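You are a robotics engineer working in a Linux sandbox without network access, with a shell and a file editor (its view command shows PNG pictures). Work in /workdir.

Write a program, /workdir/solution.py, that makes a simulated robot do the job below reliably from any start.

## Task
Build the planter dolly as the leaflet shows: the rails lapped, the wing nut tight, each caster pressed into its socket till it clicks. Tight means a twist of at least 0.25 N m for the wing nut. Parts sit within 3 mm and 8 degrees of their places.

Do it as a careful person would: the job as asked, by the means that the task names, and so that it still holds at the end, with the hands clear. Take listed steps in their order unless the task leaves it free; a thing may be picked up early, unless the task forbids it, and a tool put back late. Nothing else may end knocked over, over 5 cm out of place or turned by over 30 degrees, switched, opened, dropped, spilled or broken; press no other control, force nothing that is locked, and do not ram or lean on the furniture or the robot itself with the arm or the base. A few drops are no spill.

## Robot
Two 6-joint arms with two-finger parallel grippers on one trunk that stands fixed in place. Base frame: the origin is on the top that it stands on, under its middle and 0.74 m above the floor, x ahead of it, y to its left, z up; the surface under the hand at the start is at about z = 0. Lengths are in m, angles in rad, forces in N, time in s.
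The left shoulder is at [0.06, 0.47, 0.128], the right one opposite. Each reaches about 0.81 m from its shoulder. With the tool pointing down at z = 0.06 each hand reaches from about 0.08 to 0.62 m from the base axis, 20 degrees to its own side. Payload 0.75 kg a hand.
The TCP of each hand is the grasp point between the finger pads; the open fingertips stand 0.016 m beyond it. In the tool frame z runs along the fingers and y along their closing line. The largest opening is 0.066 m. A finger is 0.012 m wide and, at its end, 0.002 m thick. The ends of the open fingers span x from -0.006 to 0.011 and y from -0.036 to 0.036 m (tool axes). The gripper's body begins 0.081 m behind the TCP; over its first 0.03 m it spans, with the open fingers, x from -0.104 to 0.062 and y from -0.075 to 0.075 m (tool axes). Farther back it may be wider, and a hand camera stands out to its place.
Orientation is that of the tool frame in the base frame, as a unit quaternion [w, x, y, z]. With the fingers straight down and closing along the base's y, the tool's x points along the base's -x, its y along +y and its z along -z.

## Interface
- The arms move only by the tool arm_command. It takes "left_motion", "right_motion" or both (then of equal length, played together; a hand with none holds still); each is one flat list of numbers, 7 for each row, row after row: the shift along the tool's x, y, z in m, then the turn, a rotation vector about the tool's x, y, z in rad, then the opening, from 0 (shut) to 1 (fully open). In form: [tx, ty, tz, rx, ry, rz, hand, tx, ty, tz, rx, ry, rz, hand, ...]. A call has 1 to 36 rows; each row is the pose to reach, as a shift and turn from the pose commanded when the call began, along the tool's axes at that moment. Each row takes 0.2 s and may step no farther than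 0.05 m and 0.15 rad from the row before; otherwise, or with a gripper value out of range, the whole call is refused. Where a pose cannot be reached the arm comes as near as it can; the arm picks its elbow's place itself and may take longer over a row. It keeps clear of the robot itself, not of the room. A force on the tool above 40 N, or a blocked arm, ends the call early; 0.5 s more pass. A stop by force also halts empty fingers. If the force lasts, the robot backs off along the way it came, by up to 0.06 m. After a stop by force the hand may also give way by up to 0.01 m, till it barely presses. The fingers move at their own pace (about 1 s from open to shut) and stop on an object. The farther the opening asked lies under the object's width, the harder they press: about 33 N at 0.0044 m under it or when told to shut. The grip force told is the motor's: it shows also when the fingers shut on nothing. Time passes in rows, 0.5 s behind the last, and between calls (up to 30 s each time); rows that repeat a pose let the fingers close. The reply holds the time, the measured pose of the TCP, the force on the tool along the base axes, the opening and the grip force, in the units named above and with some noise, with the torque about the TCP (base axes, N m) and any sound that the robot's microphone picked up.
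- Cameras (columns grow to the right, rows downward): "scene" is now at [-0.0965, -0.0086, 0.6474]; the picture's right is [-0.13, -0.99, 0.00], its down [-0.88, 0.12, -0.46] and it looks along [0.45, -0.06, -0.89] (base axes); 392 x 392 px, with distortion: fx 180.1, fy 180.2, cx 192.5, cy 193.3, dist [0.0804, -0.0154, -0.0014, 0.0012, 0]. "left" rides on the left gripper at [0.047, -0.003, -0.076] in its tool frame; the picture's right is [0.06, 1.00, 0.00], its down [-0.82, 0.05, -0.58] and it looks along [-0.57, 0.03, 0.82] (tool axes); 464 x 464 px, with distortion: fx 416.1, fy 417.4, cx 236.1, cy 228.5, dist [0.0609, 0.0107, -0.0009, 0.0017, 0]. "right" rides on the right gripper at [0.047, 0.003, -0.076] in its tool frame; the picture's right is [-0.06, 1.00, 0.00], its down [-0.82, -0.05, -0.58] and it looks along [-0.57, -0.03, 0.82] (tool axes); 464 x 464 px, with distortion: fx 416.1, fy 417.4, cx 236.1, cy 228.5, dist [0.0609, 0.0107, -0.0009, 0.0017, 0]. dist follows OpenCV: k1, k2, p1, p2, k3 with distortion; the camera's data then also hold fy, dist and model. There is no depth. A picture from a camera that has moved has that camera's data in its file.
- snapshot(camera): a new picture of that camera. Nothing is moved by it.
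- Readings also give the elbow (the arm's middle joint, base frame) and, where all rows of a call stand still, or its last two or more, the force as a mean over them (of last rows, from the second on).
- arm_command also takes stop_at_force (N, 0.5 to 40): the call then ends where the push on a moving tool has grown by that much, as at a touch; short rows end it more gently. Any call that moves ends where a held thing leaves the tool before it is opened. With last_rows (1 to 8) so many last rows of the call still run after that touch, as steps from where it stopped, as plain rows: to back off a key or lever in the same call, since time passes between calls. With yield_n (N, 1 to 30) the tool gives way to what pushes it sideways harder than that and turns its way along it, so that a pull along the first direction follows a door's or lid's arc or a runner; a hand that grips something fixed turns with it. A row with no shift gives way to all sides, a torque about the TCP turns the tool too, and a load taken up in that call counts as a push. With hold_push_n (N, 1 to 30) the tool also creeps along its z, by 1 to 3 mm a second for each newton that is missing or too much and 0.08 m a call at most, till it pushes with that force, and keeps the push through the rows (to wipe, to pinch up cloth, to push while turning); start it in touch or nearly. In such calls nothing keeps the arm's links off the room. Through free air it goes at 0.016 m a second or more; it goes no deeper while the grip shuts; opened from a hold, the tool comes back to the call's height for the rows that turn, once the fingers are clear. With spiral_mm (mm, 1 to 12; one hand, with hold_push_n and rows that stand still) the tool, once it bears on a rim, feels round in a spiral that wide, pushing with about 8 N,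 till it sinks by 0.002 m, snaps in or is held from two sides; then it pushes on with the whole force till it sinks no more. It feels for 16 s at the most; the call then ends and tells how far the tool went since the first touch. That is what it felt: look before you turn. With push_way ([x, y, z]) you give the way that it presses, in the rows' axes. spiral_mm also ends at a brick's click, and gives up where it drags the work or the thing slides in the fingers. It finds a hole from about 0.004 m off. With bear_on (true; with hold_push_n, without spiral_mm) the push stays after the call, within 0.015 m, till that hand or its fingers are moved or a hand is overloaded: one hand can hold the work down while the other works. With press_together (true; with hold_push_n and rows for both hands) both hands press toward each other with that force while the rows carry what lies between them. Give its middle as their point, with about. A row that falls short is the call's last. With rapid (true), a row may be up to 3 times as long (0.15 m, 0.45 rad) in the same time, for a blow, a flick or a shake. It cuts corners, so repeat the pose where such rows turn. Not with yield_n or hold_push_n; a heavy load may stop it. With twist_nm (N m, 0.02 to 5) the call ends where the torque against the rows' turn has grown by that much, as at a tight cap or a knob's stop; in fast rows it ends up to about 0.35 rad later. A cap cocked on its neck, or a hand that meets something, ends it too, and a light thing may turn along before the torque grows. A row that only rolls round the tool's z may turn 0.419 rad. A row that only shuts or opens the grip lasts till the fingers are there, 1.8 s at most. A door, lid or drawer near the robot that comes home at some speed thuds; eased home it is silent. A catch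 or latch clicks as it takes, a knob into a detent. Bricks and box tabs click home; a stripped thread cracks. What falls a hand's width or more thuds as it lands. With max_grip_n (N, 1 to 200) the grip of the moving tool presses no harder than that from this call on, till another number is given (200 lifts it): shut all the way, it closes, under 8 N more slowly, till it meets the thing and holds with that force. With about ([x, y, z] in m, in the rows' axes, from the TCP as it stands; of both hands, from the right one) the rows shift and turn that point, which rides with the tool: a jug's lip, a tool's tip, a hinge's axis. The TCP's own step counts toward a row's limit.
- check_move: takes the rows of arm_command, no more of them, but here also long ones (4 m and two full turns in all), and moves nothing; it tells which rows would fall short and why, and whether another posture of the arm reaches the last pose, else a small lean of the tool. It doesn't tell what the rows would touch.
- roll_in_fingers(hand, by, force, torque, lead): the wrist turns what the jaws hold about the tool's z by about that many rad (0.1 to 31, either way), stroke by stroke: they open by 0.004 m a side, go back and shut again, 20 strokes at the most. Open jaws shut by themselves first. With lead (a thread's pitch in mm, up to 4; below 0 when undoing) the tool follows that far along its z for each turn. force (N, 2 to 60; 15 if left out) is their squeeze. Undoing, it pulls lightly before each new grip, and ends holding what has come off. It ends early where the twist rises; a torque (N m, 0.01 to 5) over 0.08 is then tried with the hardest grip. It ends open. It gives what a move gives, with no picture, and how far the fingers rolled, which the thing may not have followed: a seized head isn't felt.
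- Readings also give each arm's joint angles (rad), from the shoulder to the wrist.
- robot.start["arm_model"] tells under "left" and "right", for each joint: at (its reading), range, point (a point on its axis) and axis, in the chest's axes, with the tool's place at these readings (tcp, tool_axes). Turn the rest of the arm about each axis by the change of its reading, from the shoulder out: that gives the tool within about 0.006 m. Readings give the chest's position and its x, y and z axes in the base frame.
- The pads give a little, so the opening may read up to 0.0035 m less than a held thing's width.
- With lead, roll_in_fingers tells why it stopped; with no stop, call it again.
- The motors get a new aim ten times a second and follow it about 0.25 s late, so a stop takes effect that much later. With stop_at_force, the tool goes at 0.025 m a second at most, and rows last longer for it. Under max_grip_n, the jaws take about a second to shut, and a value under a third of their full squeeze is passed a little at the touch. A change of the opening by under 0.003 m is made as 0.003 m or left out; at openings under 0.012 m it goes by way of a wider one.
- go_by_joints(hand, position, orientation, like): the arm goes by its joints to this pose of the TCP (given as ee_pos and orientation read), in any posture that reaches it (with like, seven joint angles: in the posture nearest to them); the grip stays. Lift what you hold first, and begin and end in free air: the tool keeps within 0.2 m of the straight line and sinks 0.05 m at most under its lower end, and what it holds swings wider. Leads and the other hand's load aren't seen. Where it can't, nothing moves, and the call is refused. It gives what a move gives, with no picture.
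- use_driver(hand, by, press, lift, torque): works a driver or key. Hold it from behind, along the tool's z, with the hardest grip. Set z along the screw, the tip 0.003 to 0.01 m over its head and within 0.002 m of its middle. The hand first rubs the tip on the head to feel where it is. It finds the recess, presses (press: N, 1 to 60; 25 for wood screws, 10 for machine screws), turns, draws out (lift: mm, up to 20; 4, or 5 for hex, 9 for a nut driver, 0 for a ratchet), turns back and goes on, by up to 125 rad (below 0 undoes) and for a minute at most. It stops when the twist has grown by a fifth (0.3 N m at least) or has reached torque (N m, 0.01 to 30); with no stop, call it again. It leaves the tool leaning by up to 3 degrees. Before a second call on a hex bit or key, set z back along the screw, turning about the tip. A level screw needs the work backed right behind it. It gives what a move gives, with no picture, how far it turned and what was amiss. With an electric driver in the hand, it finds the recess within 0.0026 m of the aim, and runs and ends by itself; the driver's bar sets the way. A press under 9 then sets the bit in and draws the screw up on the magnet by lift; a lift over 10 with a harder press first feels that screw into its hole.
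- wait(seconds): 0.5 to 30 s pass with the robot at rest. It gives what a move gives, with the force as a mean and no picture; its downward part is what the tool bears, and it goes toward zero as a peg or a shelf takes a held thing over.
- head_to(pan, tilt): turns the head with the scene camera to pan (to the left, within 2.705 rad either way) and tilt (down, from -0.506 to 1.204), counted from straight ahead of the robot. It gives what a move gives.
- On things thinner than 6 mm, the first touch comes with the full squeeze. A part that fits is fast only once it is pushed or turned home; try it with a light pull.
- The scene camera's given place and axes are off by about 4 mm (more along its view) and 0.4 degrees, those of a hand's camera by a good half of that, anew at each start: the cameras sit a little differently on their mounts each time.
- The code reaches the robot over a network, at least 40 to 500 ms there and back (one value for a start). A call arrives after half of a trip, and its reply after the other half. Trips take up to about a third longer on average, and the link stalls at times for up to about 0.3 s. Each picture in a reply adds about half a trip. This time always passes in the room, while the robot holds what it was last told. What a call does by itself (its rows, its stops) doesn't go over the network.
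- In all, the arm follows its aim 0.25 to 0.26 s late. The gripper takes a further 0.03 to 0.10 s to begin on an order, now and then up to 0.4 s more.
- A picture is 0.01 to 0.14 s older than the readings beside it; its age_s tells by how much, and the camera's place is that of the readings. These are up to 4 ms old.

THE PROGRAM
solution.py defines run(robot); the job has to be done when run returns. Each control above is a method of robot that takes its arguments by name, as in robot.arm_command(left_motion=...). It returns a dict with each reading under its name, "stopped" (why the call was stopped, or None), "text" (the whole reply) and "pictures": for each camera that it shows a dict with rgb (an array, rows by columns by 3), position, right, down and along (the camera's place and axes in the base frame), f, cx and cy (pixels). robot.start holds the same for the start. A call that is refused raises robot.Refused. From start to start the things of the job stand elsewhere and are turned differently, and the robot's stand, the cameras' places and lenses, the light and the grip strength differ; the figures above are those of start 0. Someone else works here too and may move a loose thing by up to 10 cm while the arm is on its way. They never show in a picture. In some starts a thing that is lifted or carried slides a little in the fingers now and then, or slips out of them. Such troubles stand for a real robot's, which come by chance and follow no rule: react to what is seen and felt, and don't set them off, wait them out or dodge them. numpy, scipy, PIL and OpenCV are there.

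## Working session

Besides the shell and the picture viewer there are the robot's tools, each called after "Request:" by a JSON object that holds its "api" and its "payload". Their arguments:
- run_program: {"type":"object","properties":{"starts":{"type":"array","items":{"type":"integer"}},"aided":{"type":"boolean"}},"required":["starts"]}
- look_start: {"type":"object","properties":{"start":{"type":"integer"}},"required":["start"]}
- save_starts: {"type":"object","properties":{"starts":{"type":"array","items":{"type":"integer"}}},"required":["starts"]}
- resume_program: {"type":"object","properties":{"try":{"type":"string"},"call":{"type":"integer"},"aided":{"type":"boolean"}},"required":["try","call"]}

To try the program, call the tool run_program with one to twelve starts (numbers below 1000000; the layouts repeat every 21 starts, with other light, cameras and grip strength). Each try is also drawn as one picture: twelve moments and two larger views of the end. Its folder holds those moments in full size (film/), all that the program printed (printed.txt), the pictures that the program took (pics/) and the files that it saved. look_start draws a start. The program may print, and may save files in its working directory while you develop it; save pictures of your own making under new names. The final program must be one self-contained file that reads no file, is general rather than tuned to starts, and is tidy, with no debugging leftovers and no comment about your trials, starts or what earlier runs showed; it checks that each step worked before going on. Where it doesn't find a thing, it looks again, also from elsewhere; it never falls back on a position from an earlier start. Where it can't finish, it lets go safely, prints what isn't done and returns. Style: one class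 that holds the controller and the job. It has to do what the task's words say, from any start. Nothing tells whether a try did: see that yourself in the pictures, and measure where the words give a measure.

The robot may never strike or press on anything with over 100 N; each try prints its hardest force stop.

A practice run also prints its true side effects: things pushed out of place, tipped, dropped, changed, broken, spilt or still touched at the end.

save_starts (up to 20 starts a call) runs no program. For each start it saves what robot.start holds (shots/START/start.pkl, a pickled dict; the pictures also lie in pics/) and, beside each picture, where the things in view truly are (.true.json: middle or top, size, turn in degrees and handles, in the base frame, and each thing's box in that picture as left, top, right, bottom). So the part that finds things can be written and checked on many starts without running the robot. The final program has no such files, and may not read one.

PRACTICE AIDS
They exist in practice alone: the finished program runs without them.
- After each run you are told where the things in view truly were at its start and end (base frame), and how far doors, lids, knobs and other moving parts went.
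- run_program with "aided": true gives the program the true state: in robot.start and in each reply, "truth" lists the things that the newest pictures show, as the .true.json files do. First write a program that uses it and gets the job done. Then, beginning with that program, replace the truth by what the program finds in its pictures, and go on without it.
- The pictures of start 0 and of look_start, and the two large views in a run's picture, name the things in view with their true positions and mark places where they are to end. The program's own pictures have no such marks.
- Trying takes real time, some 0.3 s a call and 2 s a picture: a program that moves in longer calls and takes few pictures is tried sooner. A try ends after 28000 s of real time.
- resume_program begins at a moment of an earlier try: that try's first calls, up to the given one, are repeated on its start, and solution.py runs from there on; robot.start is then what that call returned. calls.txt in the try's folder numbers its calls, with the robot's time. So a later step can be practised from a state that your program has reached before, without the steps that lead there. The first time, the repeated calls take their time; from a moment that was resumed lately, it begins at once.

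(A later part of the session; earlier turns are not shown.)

```bash
cd /workdir; ls; wc -l src/*.py; ls dev; cat solution.py | head -50
```

```text
dev
mont.py
pics
runs
shots
solution.py
src
start0
tmp
   158 src/10_geometry.py
   151 src/20_shapes.py
    78 src/22_kinds.py
   187 src/30_vision.py
    87 src/32_specks.py
   166 src/34_search.py
    20 src/40_helpers.py
   110 src/42_grasps.py
   201 src/50_motion.py
   220 src/60_look.py
   151 src/70_plan.py
   182 src/80_hands.py
    71 src/85_nut.py
   160 src/90_job.py
  1942 total
__pycache__
an1.py
an10.py
an2.py
an3.py
an4.py
an5.py
an6.py
an7.py
an8.py
an9.py
b1.py
b10.py
b11.py
b12.py
b13.py
b2.py
b3.py
b4.py
b5.py
b6.py
b7.py
b8.py
b9.py
c1.py
c2.py
c3.py
c4.py
c5.py
c6.py
c7.py
c8.py
cad.py
d1.py
d2.py
d3.py
d4.py
d5.py
d6.py
d7.py
d8.py
d9.py
devrun.py
e1.py
e10.py
e11.py
e12.py
e13.py
e2.py
e3.py
e4.py
e5.py
e6.py
e7.py
e8.py
e9.py
ed.py
f1.py
f2.py
f3.py
f4.py
g1.py
g2.py
g3.py
g4.py
g5.py
g6.py
g7.py
g8.py
hook.py
kin.py
m.py
mot.py
pfit.py
plot.py
rp.py
rs.py
sb.py
sheet.py
truth.py
vis.py
import sys; sys.path.insert(0,'/workdir/dev')
from devrun import *
def run(robot):
    b=begin(robot,'040_start12/ck321.pkl');b.quiet=('settle','feed','sighted','held')
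    hand='left';arm=b.arms[hand];w=ENTRIES['socket']
    base,goal=min(b.seats(SOCKET),key=lambda s:apart(s[1],b.tool(hand)@arm.grip)[1]+50*apart(s[1],b.tool(hand)@arm.grip)[0])
    tip=apply(arm.grip,w.tip);b.glide(hand,b.hover(hand,goal,w.travel+.012));seat=inverse(base.pose)@goal
    for x,y in [(0,0),(1.5,0),(-1.5,0),(0,1.5),(0,-1.5),(1.5,1.5),(-1.5,1.5),(1.5,-1.5),(-1.5,-1.5),(3,0),(-3,0),(0,3),(0,-3),(0,0)]:
        mouth=apply(base.pose@seat,w.tip)+UP*w.travel
        b.nudge(hand,tip,mouth+np.array([x,y,7])*MM);b.settle(hand,tip,mouth+np.array([x,y,4])*MM,.7*MM,4)
        d=b.descend(hand,tip,mouth+np.array([x,y,0])*MM,.005)
        v=b.look(hand);b.confirm(base,v,mouth);b.check_grip(hand,v);m2=apply(base.pose@seat,w.tip)+UP*w.travel
        b.say('try',x,y,'depth %.1f'%(d*1000),'off',(apply(v.tool@arm.grip,w.tip)-m2)*1000,'moved',(m2-mouth)*1000)
        b.glide(hand,shifted(b.tool(hand),UP*.012))
```

```bash
cd /workdir; cat src/00*.py src/10*.py src/20*.py
```

```text
"""Builds the planter dolly: laps the rails, tightens the wing nut, sets the sockets, presses in the casters.

The hand cameras survey the table. Specks of the table top that show in several pictures calibrate both
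arms, and shape models fitted to the pictures' edges give the parts' poses. Every grasp is planned against
a height map of what was seen, and every step is checked by sight and feel before the next one begins.
"""
import itertools
import math
from collections import Counter
from contextlib import suppress
from types import SimpleNamespace as Record

import cv2
import numpy as np
from scipy.ndimage import maximum_filter
from scipy.spatial import ConvexHull
from scipy.spatial.transform import Rotation

MM = 0.001
DEG = math.pi / 180
UP = np.array([0.0, 0.0, 1.0])


# ---------------------------------------------------------------- rigid motions

def rx(angle):
    c, s = math.cos(angle), math.sin(angle)
    return np.array([[1, 0, 0], [0, c, -s], [0, s, c]])


def ry(angle):
    c, s = math.cos(angle), math.sin(angle)
    return np.array([[c, 0, s], [0, 1, 0], [-s, 0, c]])


def rz(angle):
    c, s = math.cos(angle), math.sin(angle)
    return np.array([[c, -s, 0], [s, c, 0], [0, 0, 1]])


def frame(turn=np.eye(3), place=(0, 0, 0)):
    pose = np.eye(4)
    pose[:3, :3], pose[:3, 3] = turn, place
    return pose


def inverse(pose):
    return frame(pose[:3, :3].T, -pose[:3, :3].T @ pose[:3, 3])


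def shifted(pose, by):
    return frame(pose[:3, :3], pose[:3, 3] + by)


def apply(pose, points):
    return np.asarray(points) @ pose[:3, :3].T + pose[:3, 3]


def from_twist(twist):
    return frame(cv2.Rodrigues(np.array(twist[3:], float))[0], twist[:3])


def to_twist(pose):
    return np.r_[pose[:3, 3], Rotation.from_matrix(pose[:3, :3]).as_rotvec()]


def unit(vectors):
    return vectors / np.maximum(np.linalg.norm(vectors, axis=-1, keepdims=True), 1e-12)


def wrap(angle, period=2 * math.pi):
    return (angle + period / 2) % period - period / 2


def heading(pose):
    return math.atan2(pose[1, 0], pose[0, 0])


def apart(a, b):
    """Distance and angle between two poses."""
    cosine = (np.trace(a[:3, :3].T @ b[:3, :3]) - 1) / 2
    return np.linalg.norm(a[:3, 3] - b[:3, 3]), math.acos(np.clip(cosine, -1, 1))


# ---------------------------------------------------------------- the arms

HANDS = ('left', 'right')
SIDE = {'left': 1, 'right': -1}
SHOULDER = {hand: np.array([0.06, 0.47 * SIDE[hand], 0.128]) for hand in HANDS}
READING_SIGN = {'left': np.array([-1, 1, 1, -1, 1, -1]), 'right': np.ones(6)}
UPPER_ARM, FOREARM, WRIST_TO_TCP = np.array([0.05955, 0, 0.3]), 0.3, 0.1997
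JOINT_LOW = np.array([-2.6, -1.6, 0.5, -2.0, 0.3, -2.95])
JOINT_HIGH = np.array([2.6, 1.17, 2.85, 2.0, 2.12, 2.95])
JOINT_PLAY = np.array([2.8, 17, 4.2, 2.2, 2.4, 2.2]) / 1000
JOINT_STIFFNESS = np.array([200, 200, 200, 60, 60, 60])
TOOL_DOWN = np.diag([-1.0, 1.0, -1.0])


def arm_chain(hand, q):
    """The tool's pose, and a point on and the direction of each joint's axis."""
    base = rz(q[0])
    upper = base @ ry(q[1])
    fore = upper @ ry(q[2])
    rolled = fore @ rz(q[3])
    tool = rolled @ ry(q[4]) @ rz(q[5])
    elbow = SHOULDER[hand] + upper @ UPPER_ARM
    wrist = elbow + fore[:, 2] * FOREARM
    points = np.array([SHOULDER[hand], SHOULDER[hand], elbow, wrist, wrist, wrist])
    axes = np.array([UP, base[:, 1], base[:, 1], fore[:, 2], rolled[:, 1], tool[:, 2]])
    return frame(tool, wrist + tool[:, 2] * WRIST_TO_TCP), points, axes


def forward(hand, q):
    return arm_chain(hand, q)[0]


def backward(hand, pose):
    """The elbow-up joint angles that give this tool pose; None if it is out of reach."""
    x, y, z = pose[:3, 3] - pose[:3, 2] * WRIST_TO_TCP - SHOULDER[hand]
    out, upper, kink = math.hypot(x, y), math.hypot(*UPPER_ARM), math.atan2(UPPER_ARM[0], UPPER_ARM[2])
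    cosine = (out * out + z * z - upper * upper - FOREARM ** 2) / (2 * upper * FOREARM)
    if abs(cosine) >= 1:
        return None
    bend = math.acos(cosine)
    pan = math.atan2(y, x)
    lift = math.atan2(out, z) - math.atan2(FOREARM * math.sin(bend), upper + FOREARM * cosine) - kink
    wrist = (rz(pan) @ ry(lift + bend + kink)).T @ pose[:3, :3]
    return np.array([pan, lift, bend + kink, math.atan2(wrist[1, 2], wrist[0, 2]),
                     math.acos(np.clip(wrist[2, 2], -1, 1)), math.atan2(wrist[2, 1], -wrist[2, 0])])


def nearby_joints(hand, q, pose):
    """The joint angles that give a pose very near to that of q."""
    tool, points, axes = arm_chain(hand, q)
    slope = np.c_[np.cross(axes, tool[:3, 3] - points), axes].T
    miss = np.r_[pose[:3, 3] - tool[:3, 3], to_twist(pose @ inverse(tool))[3:]]
    return q + np.linalg.lstsq(slope, miss, rcond=1e-3)[0]


def sag(hand, q):
    """How far each soft joint's command has to lie beyond its angle to carry the arm's weight."""
    tool, points, axes = arm_chain(hand, q)
    tool_lever = np.cross(axes, tool[:3, 3] - points)[:, 2]
    wrist_lever = np.cross(axes, points[4] - points)[:, 2]
    return tool_lever * [0, 0.02, 0.012, 0.037, 0.015, 0] + wrist_lever * [0, 0.018, 0.008, 0, 0, 0]


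def bearing(hand, q, force):
    """How far the joints' commands have to lead for a blocked tool to press straight down with this force."""
    tool, points, axes = arm_chain(hand, q)
    lever = np.cross(axes, tool[:3, 3] - points)[:, 2]
    return -force * lever / JOINT_STIFFNESS - JOINT_PLAY * np.tanh(lever / 0.05)


def opening_for(width):
    return float(np.interp(width / MM, [0, 10, 20, 32.8, 50, 66], [0, 0.15, 0.3, 0.5, 0.75, 1]))


# ---------------------------------------------------------------- shapes (drawn in mm, kept in m)

AXLE = 12, 0, 35


def solid(corners):
    corners = np.asarray(corners, float) * MM
    middle = (corners.max(0) + corners.min(0)) / 2
    hull = ConvexHull(corners)
    return Record(corners=corners[hull.vertices], faces=corners[hull.simplices], middle=middle,
                  planes=np.unique(np.round(hull.equations, 6), axis=0),
                  radius=np.linalg.norm(corners - middle, axis=1).max())


def skin(solids, spacing):
    """Points spread over the faces of convex solids."""
    points = []
    for face in np.concatenate([s.faces for s in solids]):
        n = math.ceil(np.linalg.norm(face - np.roll(face, 1, 0), axis=1).max() / spacing)
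        shares = [(i, j, n - i - j) for i in range(n + 1) for j in range(n + 1 - i)]
        points.append(np.array(shares) @ face / n)
    points = np.concatenate([s.corners for s in solids] + points)
    return points[np.unique(np.round(points / spacing * 1.5), axis=0, return_index=True)[1]]


def lathe(profile, at=(0, 0, 0), axes=(0, 1, 2), sides=32, creases=True, cuts=()):
    """A turned piece. profile: (radius, height) up its outside; cuts: where a new convex part begins."""
    def point(radius, height, angle):
        return np.array([radius * math.cos(angle), radius * math.sin(angle), height])[list(axes)]

    step = 2 * math.pi / sides
    slopes = np.diff(np.array(profile, float), axis=0)
    normals = unit(np.c_[slopes[:, 1], -slopes[:, 0]])
    edges = []
    for angle, (k, corner) in itertools.product(np.arange(sides) * step, enumerate(profile[:-1])):
        start = point(*corner, angle) + at
        if k > 0 and corner[0] > 0:
            edges.append((start, point(*corner, angle + step) + at, point(*normals[k - 1], angle + step / 2),
                          point(*normals[k], angle + step / 2), creases and normals[k - 1] @ normals[k] < 0.9))
        if normals[k][0] > 0.1:
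            edges.append((start, point(*profile[k + 1], angle) + at, point(*normals[k], angle - step / 2),
                          point(*normals[k], angle + step / 2), False))
    return edges, [[point(*corner, n * step) + at for corner in profile[i:j] for n in range(sides)]
                   for i, j in itertools.pairwise([0, *cuts, len(profile)])]


def prism(outline, y0, y1, convex_parts=None):
    """An outline of (x, z) corners, anticlockwise, pulled from y0 to y1."""
    sides = np.roll(outline, -1, 0) - np.array(outline, float)
    normals = unit(np.c_[sides[:, 1], np.zeros(len(sides)), -sides[:, 0]])
    edges = []
    for k, ((x, z), (dx, dz)) in enumerate(zip(outline, sides)):
        edges += [((x, y0, z), (x + dx, y0, z + dz), normals[k], (0, -1, 0), True),
                  ((x, y1, z), (x + dx, y1, z + dz), normals[k], (0, 1, 0), True),
                  ((x, y0, z), (x, y1, z), normals[k - 1], normals[k], normals[k - 1] @ normals[k] < 0.5)]
    return edges, [[(x, y, z) for x, z in part for y in (y0, y1)] for part in convex_parts or [outline]]


def rim(centre, radius, normal=(0, 0, 1)):
    """A circle drawn on a face: the mouth of a hole or the edge of a hub."""
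    across = np.array([1.0, 0, 0]), np.cross(normal, [1.0, 0, 0])
    points = [centre + radius * (math.cos(a) * across[0] + math.sin(a) * across[1])
              for a in np.linspace(0, 2 * math.pi, 25)]
    return [(a, b, normal, normal, True) for a, b in itertools.pairwise(points)], []


def box(x0, x1, z0, z1):
    return [(x0, z0), (x1, z0), (x1, z1), (x0, z1)]


def shape(*pieces, relief=0):
    """relief: how deep inside the convex solids an edge may lie and still be seen."""
    edges = [edge for piece in pieces for edge in piece[0]]
    start, end, left, right, crease = (np.array(column, float) for column in zip(*edges))
    solids = [solid(corners) for piece in pieces for corners in piece[1]]
    corners = np.concatenate([s.corners for s in solids])
    middle = (corners.max(0) + corners.min(0)) / 2
    return Record(start=start * MM, end=end * MM, left=left, right=right, crease=crease, solids=solids,
                  corners=corners, middle=middle, radius=np.linalg.norm(corners - middle, axis=1).max(),
                  skin=skin(solids, 7 * MM), relief=relief * MM)


def rail(with_bolt):
    notch = [(-150, 0), (150, 0), (150, 26), (23.1, 26), (23.1, 13), (-23.1, 13), (-23.1, 26), (-150, 26)]
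    ends = [box(-150, -23.1, 0, 26), box(23.1, 150, 0, 26)]
    holes = [rim((x, 0, 26), 7.9) for x in (-125, 125)]
    if with_bolt:
        bolt = lathe([(4, 13), (4, 38.5), (3.1, 40.2), (0, 40.2)], sides=20, creases=False)
        return prism(notch, -22.5, 22.5, ends + [box(-150, 150, 0, 13)]), bolt, *holes
    flipped = [(x, 26 - z) for x, z in notch[::-1]]
    return prism(flipped, -22.5, 22.5, ends + [box(-150, 150, 13, 26)]), rim((0, 0, 26), 4.65), *holes


def crosswise(piece):
    edges, solids = piece
    turn = rz(90 * DEG).T
    return [(*(np.array(edge[:4]) @ turn), edge[4]) for edge in edges], [np.array(corners) @ turn for corners in solids]


def socket_shape():
    return shape(lathe([(0, 0), (6.5, 0), (7.5, 0.9), (7.5, 18.8), (12, 18.8), (12, 29.6), (11.1, 31), (5.95, 31),
                        (4.35, 29.2), (4.35, 28)], cuts=(4,)), relief=2.6)


def nut_shape():
    wing = [(7, 3), (14, 5.85), (19.95, 14.4), (20.6, 16.7), (18.55, 21.5), (16.3, 22.9), (11.2, 21.6), (6.75, 13.2)]
    return shape(lathe([(0, 0), (9.05, 0), (9.05, 12.2), (8.55, 12.7), (0, 12.7)]), prism(wing, -1.9, 1.9),
                 prism([(-x, z) for x, z in wing[::-1]], -1.9, 1.9),
                 rim((0, 0, 12.7), 4.3), rim((0, 0, 0), 4.8, (0, 0, -1)))


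def caster_shape():
    """The origin is under the collar, the stem points down, and the wheel's axle runs along y."""
    stem = [(0, -25.2), (3.9, -25.2), (3.9, 0), (9, 0), (9, 4), (13.4, 4), (13.4, 9), (0, 9)]
    fork = [(-11.8, 9.2), (13, 9.2), (19.2, 34), (18.3, 37.3), (16.2, 39.2), (13.6, 41), (11, 40.9), (6.7, 38.3)]
    tyre = [(0, -9.5), (18.9, -9.5), (22.85, -6), (22.85, 6), (18.9, 9.5), (0, 9.5)]
    axle = [(0, -14.4), (3.3, -14.4), (3.3, 14.4), (0, 14.4)]
    return shape(lathe(stem, sides=24, cuts=(3, 5)), prism(fork, 11.2, 12.75), prism(fork, -12.75, -11.2),
                 lathe(tyre, AXLE, (1, 2, 0)), lathe(axle, AXLE, (1, 2, 0), sides=16),
                 *[rim(np.add(AXLE, (0, 10.1 * side, 0)), 15.1, (0, side, 0)) for side in (-1, 1)])


def block_shape(length, width, height, holes, radius):
    return shape(prism(box(-length / 2, length / 2, 0, height), -width / 2, width / 2),
                 *[rim((x, 0, height), radius) for x in holes])


def finger_solid(side, width):
    """One finger in the tool frame, with the jaws this far apart."""
    sections = [(16, -0.5, 10, 0, 2), (-36, -24, 27, 4, 25), (-48, -25, 26, 5, 28), (-70, -19, 21, 6, 28)]
    return solid([(x, side * (y + width / MM / 2), z) for z, x0, x1, y0, y1 in sections
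                  for x in (x0, x1) for y in (y0, y1)])


def fingertip_outline():
    """The edges of the fully open fingertips that the hand's camera sees against the table."""
    lines = [((7, 32.9, 16.4), (0.2, 32.9, 16.4)), ((-2.4, 33.2, 13.3), (-7.6, 34.7, -0.9)),
             ((9, 36.3, 13.9), (11.3, 41.2, 2.5))]
    start, end = np.concatenate([np.array(lines) * [1, side, 1] * MM for side in (-1, 1)]).transpose(1, 0, 2)
    facing_camera = np.tile(-UP, (len(start), 1))
    return Record(start=start, end=end, left=facing_camera, right=facing_camera, crease=1, solids=[], relief=0)


def gripper_body():
    """Slide, camera, motor, bracket and wrist in the tool frame, each with some room to spare."""
    bracket = [(-108, -86), (-127, -119), (-78, -146), (-50, -110)]
    parts = [(box(-26, 26, -103, -66), 82), (box(36, 70, -98, -66), 16), (box(-48, 18, -141, -91), 36),
             (bracket, 32), (box(-46, 46, -240, -129), 46)]
    return [solid([(x, y, z) for x, z in outline for y in (-half, half)]) for outline, half in parts]

cat: 'src/00*.py': No such file or directory
```

```bash
cd /workdir; cat src/22*.py src/30*.py src/32*.py
```

```text
# ---------------------------------------------------------------- the things on the table

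def kind(name, model, colour=None, count=0, rests=((0, 0, 180),), hue=0):
    """rests: its ways to lie on a level top, in degrees: tipped about x, then about y, and the turn after which
    it looks the same again."""
    poses = [frame(ry(pitch * DEG) @ rx(roll * DEG)) for roll, pitch, _ in rests]
    rests = [Record(pose=shifted(pose, -UP * apply(pose, model.corners)[:, 2].min()), period=period * DEG)
             for pose, (*_, period) in zip(poses, rests)]
    return Record(name=name, shape=model, colour=colour, count=count, rests=rests, hue=hue)


TABLE, GREY, WOOD, ORANGE = range(4)
RAIL_TOP, HOLE_SPAN, BOLT_TOP = 26 * MM, 125 * MM, 40 * MM
SOCKET_NECK, SOCKET_HEIGHT = 19 * MM, 31 * MM

BOLT_RAIL = kind('bolt rail', shape(*rail(with_bolt=True)), WOOD, 1, hue=1)
CROSS_RAIL = kind('cross rail', shape(*rail(with_bolt=False)), WOOD, 1, hue=-1)
FRAME = kind('lapped rails', shape(*rail(with_bolt=True), *map(crosswise, rail(with_bolt=False))), WOOD, 1)
SOCKET_BLOCK = kind('socket block', block_shape(199, 44, 26, (-75, -25, 25, 75), 7.75), WOOD, 1)
CASTER_BLOCK = kind('caster block', block_shape(141, 70, 36, (-49, 49), 4.3), WOOD, 2)
SOCKET = kind('socket', socket_shape(), ORANGE, 4, ((0, 0, 0), (90, 0, 360), (180, 0, 0), (76, 0, 360)))
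NUT = kind('wing nut', nut_shape(), GREY, 1, ((90, 0, 360), (0, 0, 180), (124, 0, 360)))
CASTER = kind('caster', caster_shape(), GREY, 4, ((90, 0, 360), (-90, 0, 360), (0, -95, 360), (0, 60, 360)))
LEAFLET = kind('leaflet', shape(prism([(0, 0), (193, 0), (165, 265), (150, 265)], -210, 210)), GREY, 1,
               ((0, 0, 180), (180, 180, 180)))
SEARCHES = (LEAFLET,), (BOLT_RAIL, CROSS_RAIL, CASTER_BLOCK, SOCKET_BLOCK), (SOCKET,), (CASTER,), (NUT,)
MAST = kind('camera mast', shape(lathe([(0, 0), (65, 0), (65, 30), (40, 30), (40, 700), (0, 700)], sides=12, cuts=(3,))))
ARM_BASE = kind('arm base', shape(lathe([(0, 0), (114, 0), (114, 25), (75, 25), (75, 170), (0, 170)], sides=12, cuts=(3,))))
UNSEEN = kind('unseen things', shape(prism([(-200, 0), (850, 0), (850, 350), (620, 350), (500, 100), (-200, 100)], -900, 900,
                                           [box(-200, 850, 0, 100), [(500, 100), (850, 100), (850, 350), (620, 350)]])))


def thing(of_kind, pose):
    """built: it is on the dolly and moves with it; done: it is home and fast."""
    return Record(kind=of_kind, pose=pose, built=False, done=False)


def middle_of(item):
    return apply(item.pose, item.kind.shape.middle)


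# ---------------------------------------------------------------- height maps

MAP_ORIGIN, MAP_CELL, MAP_SIZE = np.array([-0.2, -0.9]), 2 * MM, (525, 900)


def cell_of(points):
    cells = np.rint((points[..., :2] - MAP_ORIGIN) / MAP_CELL).astype(int)
    return cells[..., 0].clip(0, MAP_SIZE[0] - 1), cells[..., 1].clip(0, MAP_SIZE[1] - 1)


def height_map(things):
    """The height of the highest thing over each cell of the table."""
    heights = np.zeros(MAP_SIZE, np.float32)
    for item in things:
        for part in item.kind.shape.solids:
            corners = apply(item.pose, part.corners)
            (x0, x1), (y0, y1) = cell_of(np.array([corners.min(0), corners.max(0)]))
            places = np.dstack(np.mgrid[x0:x1 + 1, y0:y1 + 1]) * MAP_CELL + MAP_ORIGIN
            normals = part.planes[:, :3] @ item.pose[:3, :3].T
            room = normals @ item.pose[:3, 3] - part.planes[:, 3] + 0.7 * MM * np.hypot(*normals[:, :2].T)
            level = (room - places @ normals[:, :2].T) / np.where(np.abs(normals[:, 2]) < 1e-6, 1e-6, normals[:, 2])
            roofs = normals[:, 2] > -1e-6
            top, bottom = level[..., roofs].min(2), level[..., ~roofs].max(2)
            patch = heights[x0:x1 + 1, y0:y1 + 1]
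            np.maximum(patch, np.where(top > bottom, top, 0), out=patch)
    return heights


def widened(heights, margin):
    return cv2.dilate(heights, disc(round(margin / MAP_CELL)))


def headroom(heights, points):
    """How far the lowest of these points stays over what is under it."""
    return (points[..., 2] - heights[cell_of(points)]).min(-1)


# ---------------------------------------------------------------- pictures

def undistorted(picture):
    """A picture as a pinhole camera would see it, with its colour gradients."""
    height, width = picture['rgb'].shape[:2]
    f, cx, cy = picture['f'], picture['cx'], picture['cy']
    lens = np.array([[f, 0, cx], [0, picture.get('fy', f), cy], [0, 0, 1]])
    pinhole = np.array([[f, 0, cx], [0, f, cy], [0, 0, 1]])
    xs, ys = cv2.initUndistortRectifyMap(lens, np.array(picture.get('dist', [0] * 5), float), None, pinhole,
                                         (width, height), cv2.CV_32FC1)
    rgb = cv2.remap(picture['rgb'], xs, ys, cv2.INTER_CUBIC, borderMode=cv2.BORDER_REPLICATE)
    red, green, blue = cv2.split(cv2.GaussianBlur(np.sqrt(rgb.astype(np.float32) + 8) * 16, (0, 0), 0.7))
    colour = np.dstack([(red + green + blue) * 0.233, (red - blue) * 1.3, (green - (red + blue) / 2) * 1.3])
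    left, _, right = np.linalg.svd(np.array([picture['right'], picture['down'], picture['along']]).T)
    return Record(rgb=rgb, f=f, centre=np.array([cx, cy]), pinhole=pinhole,
                  pose=frame(left @ right, picture['position']),
                  free=(xs > 1) & (ys > 1) & (xs < width - 2) & (ys < height - 2),
                  gx=cv2.Sobel(colour, cv2.CV_32F, 1, 0, scale=1 / 8),
                  gy=cv2.Sobel(colour, cv2.CV_32F, 0, 1, scale=1 / 8))


def project(view, points):
    """Pixels of points given in the camera's frame."""
    return points[..., :2] / np.maximum(points[..., 2:], 0.01) * view.f + view.centre


def rays(view, pixels):
    return np.c_[(pixels - view.centre) / view.f, np.ones(len(pixels))]


def onto_table(camera, directions, height=0.0):
    directions = directions @ camera[:3, :3].T
    return camera[:3, 3] + directions * (height - camera[2, 3]) / np.minimum(directions[:, 2:], -1e-3)


def in_picture(view, points):
    """Which of these points, given in the camera's frame, fall on the picture's free part."""
    columns, rows = np.rint(project(view, points)).astype(int).T
    height, width = view.free.shape
    inside = (points[:, 2] > 0.02) & (columns >= 0) & (rows >= 0) & (columns < width) & (rows < height)
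    inside[inside] = view.free[rows[inside], columns[inside]]
    return inside


def silhouette(view, solids, pose):
    """The pixels that these solids cover; pose is in the camera's frame."""
    mask = np.zeros(view.free.shape, np.uint8)
    for part in solids:
        corners = apply(pose, part.corners)
        if corners[:, 2].max() > 0.01:
            outline = cv2.convexHull(project(view, corners).clip(-2e4, 2e4).astype(np.float32))
            cv2.fillConvexPoly(mask, np.rint(outline).astype(np.int32), 1)
    return mask


def disc(radius):
    return cv2.getStructuringElement(cv2.MORPH_ELLIPSE, (2 * radius + 1, 2 * radius + 1))


# ---------------------------------------------------------------- fitting shapes to edges

def hidden(solids, eye, points):
    """Which points the solids hide from the eye."""
    covered = np.zeros(len(points), bool)
    sight = points - eye
    length = np.einsum('ij,ij->i', sight, sight)
    for part in solids:
        nearest = eye + sight * np.clip(sight @ (part.middle - eye) / length, 0, 1)[:, None]
        close = np.flatnonzero(~covered & (np.linalg.norm(nearest - part.middle, axis=1) < part.radius))
        if len(close):
            room = -0.12 * MM - (part.planes[:, :3] @ eye + part.planes[:, 3])
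            rate = sight[close] @ part.planes[:, :3].T
            rate[np.abs(rate) < 1e-12] = 1e-12
            crossing = room / rate
            enters, leaves = np.where(rate < 0, crossing, 0).max(1), np.where(rate > 0, crossing, 1).min(1)
            covered[close] = enters.clip(0) < leaves.clip(None, 1)
    return covered


def edge_samples(model, pose, view, others=(), spacing=5.0):
    """Points along the edges that this view shows of a shape: place, pixel, normal in the picture, weight."""
    seen = inverse(view.pose) @ pose
    eye = inverse(seen)[:3, 3]
    left, right = (np.einsum('ij,ij->i', n, eye - model.start) > 0 for n in (model.left, model.right))
    weight = np.where(left != right, 1.0, left * model.crease)
    start, end, weight = model.start[weight > 0], model.end[weight > 0], weight[weight > 0]
    steps = np.linalg.norm(project(view, apply(seen, start)) - project(view, apply(seen, end)), axis=1) / spacing
    count = np.ceil(steps).clip(1, 150).astype(int)
    edge = np.repeat(np.arange(len(count)), count)
    share = (np.arange(len(edge)) - (np.cumsum(count) - count)[edge] + 0.5) / count[edge]
    points = start[edge] + (end - start)[edge] * share[:, None]
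    keep = in_picture(view, apply(seen, points))
    keep[keep] = ~hidden(model.solids, eye, points[keep] + unit(eye - points[keep]) * model.relief)
    for other in others:
        into = inverse(other.pose) @ pose
        keep[keep] = ~hidden(other.kind.shape.solids, apply(into, eye), apply(into, points[keep]))
    places = apply(seen, points[keep])
    along = (end - start)[edge[keep]] @ seen[:3, :3].T
    tangent = unit(along[:, :2] * places[:, 2:] - places[:, :2] * along[:, 2:])
    return Record(places=places, pixels=project(view, places), normals=np.c_[-tangent[:, 1], tangent[:, 0]],
                  weights=(weight * np.minimum(steps / count, 1))[edge[keep]])


def nearest_edges(view, samples, reach):
    """For each sample: how many pixels along its normal the likeliest edge lies, and how clear it is."""
    steps = np.arange(-reach - 1, reach + 2)
    grid = (samples.pixels[:, None] + samples.normals[:, None] * steps[:, None]).astype(np.float32)
    gx, gy = (cv2.remap(g, grid, None, cv2.INTER_LINEAR) for g in (view.gx, view.gy))
    across = ((gx * samples.normals[:, 0, None, None] + gy * samples.normals[:, 1, None, None]) ** 2).sum(2)
    strength = np.sqrt(across) * (across / ((gx * gx + gy * gy).sum(2) + 1e-3)) ** 2
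    middle = strength[:, 1:-1]
    peaks = (middle >= strength[:, :-2]) & (middle > strength[:, 2:]) & (middle > 1.2)
    merit = peaks * middle / (middle + 5) * np.exp(-0.5 * (steps[1:-1] / (0.7 * reach)) ** 2)
    best, each = merit.argmax(1), np.arange(len(merit))
    before, top, after = (strength[each, best + k] for k in range(3))
    between = np.clip(0.5 * (before - after) / np.minimum(before - 2 * top + after, -1e-6), -0.5, 0.5)
    return steps[best + 1] + between, np.where(merit[each, best] > 0, top / (top + 5), 0)


def edge_maps(view):
    """For each of eight directions across an edge: how clear such an edge is at or right beside each pixel."""
    energy, maps = (view.gx * view.gx + view.gy * view.gy).sum(2) + 1e-3, []
    for angle in np.arange(8) * math.pi / 8:
        across = ((view.gx * math.cos(angle) + view.gy * math.sin(angle)) ** 2).sum(2)
        strength = np.sqrt(across) * (across / energy) ** 4
        maps.append(cv2.dilate(strength / (strength + 5), disc(2)) * view.free)
    return np.pad(maps, ((0, 0), (1, 1), (1, 1)))


def likely_moves(samples, view, centre, stray, swing):
    """The three moves over the table that best lay these samples on edges, within a shift of stray and a turn of
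    swing about the centre."""
    if len(samples.weights) < 8:
        return []
    some = slice(None, None, math.ceil(len(samples.weights) / 150))
    maps, into = edge_maps(view), inverse(view.pose)
    arms, normals = apply(view.pose, samples.places[some]) - centre, samples.normals[some]
    step = 3.5 * np.median(samples.places[:, 2]) / view.f
    shifts, turns = (np.linspace(-span, span, 2 * math.ceil(span / pace) + 1)
                     for span, pace in ((stray, step), (swing, step / np.linalg.norm(arms[:, :2], axis=1).max())))
    places = np.array(list(itertools.product(shifts, shifts, [0]))) + centre
    merits = []
    for turn in turns:
        pixels = project(view, apply(into, arms @ rz(turn).T + places[:, None]))
        columns, rows = np.rint(pixels + 1).astype(int).clip(0, np.array(maps.shape[:0:-1]) - 1).transpose(2, 0, 1)
        across = np.arctan2(normals[:, 1], normals[:, 0]) + turn * into[2, 2]
        merits.append(maps[np.rint(across * 8 / math.pi).astype(int) % 8, rows, columns] @ samples.weights[some])
    merits = np.reshape(merits, (len(turns), len(shifts), len(shifts)))
    peaks = sorted(np.argwhere(merits >= maximum_filter(merits, 5)), key=lambda peak: -merits[tuple(peak)])
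    return [frame(rz(turns[k]), centre + (shifts[i], shifts[j], 0)) @ frame(place=-centre) for k, i, j in peaks[:3]]


def fit(model, pose, views, axes, spread, others=(), farthest=10):
    """Moves a shape onto the edges in these views. spread: how far it may shift and turn about the given axes.

    The edges are sought up to farthest pixels off at first, then ever nearer.
    Returns its pose, the share of its outline that lies on edges (score), that share for the direction in
    the axes' x-y plane that is least well borne out (weakest), and the outline's length (seen).
    """
    local, prior, twist = inverse(axes) @ pose, np.diag(1 / np.square(spread)), np.zeros(6)
    for reach in [r for r in (30, 22, 15, 10, 7, 5, 4, 3, 2, 2) if r <= farthest]:
        rows = []
        for view in views:
            samples = edge_samples(model, pose, view, others)
            if len(samples.weights):
                into = inverse(axes) @ view.pose
                pull = np.c_[samples.normals * view.f, -(samples.normals * (samples.pixels - view.centre)).sum(1)]
                pull = pull / samples.places[:, 2:] @ into[:3, :3].T
                lever = apply(into, samples.places) - twist[:3]
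                rows.append(np.c_[pull, np.cross(lever, pull), samples.weights,
                                  np.transpose(nearest_edges(view, samples, reach))])
        if sum(map(len, rows)) < 8:
            return Record(pose=pose, score=0.0, weakest=0.0, seen=0.0)
        rows = np.concatenate(rows)
        slope, (weight, offset, clarity), step = rows[:, :6], rows[:, 6:].T, np.zeros(6)
        for _ in range(4):
            trust = weight * clarity / (1 + ((offset - slope @ step) / (0.25 * reach)) ** 2) ** 2 / (0.4 * reach) ** 2
            step = np.linalg.solve(slope.T @ (slope * trust[:, None]) + prior,
                                   slope.T @ (trust * offset) - prior @ twist)
        twist += step
        pose = axes @ from_twist(twist) @ local
    on_edge = weight * clarity * np.exp(-0.5 * (offset - slope @ step) ** 2)
    ways = np.square(unit(slope[:, :2]) @ np.array([rz(a * DEG)[0, :2] for a in range(0, 180, 5)]).T) ** 2
    return Record(pose=pose, score=on_edge.sum() / weight.sum(), seen=weight.sum(),
                  weakest=(on_edge @ ways / (weight @ ways + 1)).min())


# ---------------------------------------------------------------- calibrating on the table's specks

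# An arm's correction: its six joint offsets, the twist of its camera about the TCP, the twist of its base.
CORRECTION_SPREAD = np.array([15, 10, 10, 45, 30, 55, 0.2, 0.2, 0.3, 4, 4, 4, 5, 5, 2, 6, 6, 0.1]) / 1000


def true_mount(views):
    """Where the camera that took these views sits on its gripper, going by the open fingertips in them."""
    given = views[0].mount
    fingers = Record(f=views[0].f, centre=views[0].centre, pose=given, free=np.ones_like(views[0].free),
                     gx=np.median([view.gx for view in views], 0), gy=np.median([view.gy for view in views], 0))
    found = fit(fingertip_outline(), np.eye(4), [fingers], np.eye(4), (0.01,) * 3 + (1e-4,) * 3, (), 30)
    return inverse(found.pose) @ given if found.score > 0.3 else given


def table_to_picture(view, origin, cell, height=0.0):
    """The homography from a grid on a level plane (rows along x, columns along y) into the picture."""
    grid = np.array([[0, cell, origin[0]], [cell, 0, origin[1]], [0, 0, height], [0, 0, 1]])
    return view.pinhole @ inverse(view.pose)[:3] @ grid


def find_specks(view, size=520, half=18):
    """The clearest light specks on the table: the ray to each, and the pattern round it seen from above."""
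    bare = cv2.medianBlur(np.uint8(view.colours[TABLE]), 11) & view.free & (view.warmth < 0.5)
    origin = onto_table(view.pose, np.array([[0.0, 0.0, 1.0]]))[0, :2] - size * MM / 2
    homography = table_to_picture(view, origin, MM)
    flat, bare = (cv2.warpPerspective(np.float32(layer), homography, (size, size),
                                      flags=cv2.INTER_LINEAR | cv2.WARP_INVERSE_MAP)
                  for layer in (view.warmth, cv2.erode(bare.astype(np.uint8), disc(4))))
    fine, coarse = (cv2.GaussianBlur(flat * bare, (0, 0), s) / (cv2.GaussianBlur(bare, (0, 0), s) + 1e-3)
                    for s in (1.3, 7))
    pattern = (fine - coarse) * bare
    peaks = (pattern >= cv2.dilate(pattern, disc(4))) & (cv2.erode(bare, disc(4)) > 0.99)
    rows, columns = np.nonzero(peaks[half:-half, half:-half])
    best = np.argsort(-pattern[rows + half, columns + half])[:120]
    offsets = np.arange(-half, half + 1, 2)
    window = np.exp(-0.5 * (offsets[:, None] ** 2 + offsets ** 2) / (0.6 * half) ** 2)
    pattern = np.tanh(pattern / 0.04)
    patches = [(pattern[r:r + 2 * half + 1:2, c:c + 2 * half + 1:2] * window).ravel()
               for r, c in zip(rows[best], columns[best])]
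    pixels = np.c_[columns[best] + half, rows[best] + half, np.ones(len(best))] @ homography.T
    return Record(rays=rays(view, pixels[:, :2] / pixels[:, 2:]),
                  patterns=unit(np.reshape(patches, (len(best), window.size))))


def base_error(hand, correction):
    return frame(place=SHOULDER[hand]) @ from_twist(correction[12:]) @ frame(place=-SHOULDER[hand])


def camera_pose(view, correction):
    """Where a hand camera truly was."""
    tool = base_error(view.hand, correction) @ forward(view.hand, view.q + correction[:6])
    return tool @ from_twist(correction[6:12]) @ view.mount


def matching_specks(views, reach, likeness):
    """The specks that two views share: (first view, second view, rays in the first, rays in the second)."""
    places = [onto_table(view.pose, view.specks.rays)[:, :2] for view in views]
    matches = []
    for (i, first), (j, second) in itertools.combinations(enumerate(views), 2):
        near = np.linalg.norm(places[i][:, None] - places[j], axis=2) < reach
        alike = first.specks.patterns @ second.specks.patterns.T * near
        if alike.size:
            a, b = np.nonzero((alike > likeness) & (alike >= alike.max(0)) & (alike >= alike.max(1)[:, None]))
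            if len(a) >= 4:
                matches.append((i, j, first.specks.rays[a], second.specks.rays[b]))
    return matches


def adjusted(views, matches, corrections, scales):
    """The corrections of both arms that bring matching specks together, and what is left between them."""
    def misses(values):
        cameras = [camera_pose(view, values.reshape(2, -1)[HANDS.index(view.hand)]) for view in views]
        return np.concatenate([(onto_table(cameras[i], a) - onto_table(cameras[j], b))[:, :2]
                               / (cameras[i][2, 3] + cameras[j][2, 3]) * 0.7 for i, j, a, b in matches])

    values = np.concatenate([corrections[hand] for hand in HANDS])
    prior = np.diag(1 / np.tile(CORRECTION_SPREAD, 2) ** 2)
    for scale in scales:
        miss = misses(values)
        slope = np.array([(misses(values + step) - miss).ravel() for step in np.eye(len(values)) * 1e-5]).T / 1e-5
        trust = np.repeat(1 / (1 + (miss ** 2).sum(1) / scale ** 2) ** 2, 2) / scale ** 2
        values -= np.linalg.solve(slope.T @ (slope * trust[:, None]) + prior,
                                  slope.T @ (trust * miss.ravel()) + prior @ values)
    return dict(zip(HANDS, values.reshape(2, -1))), np.linalg.norm(misses(values), axis=1)
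```

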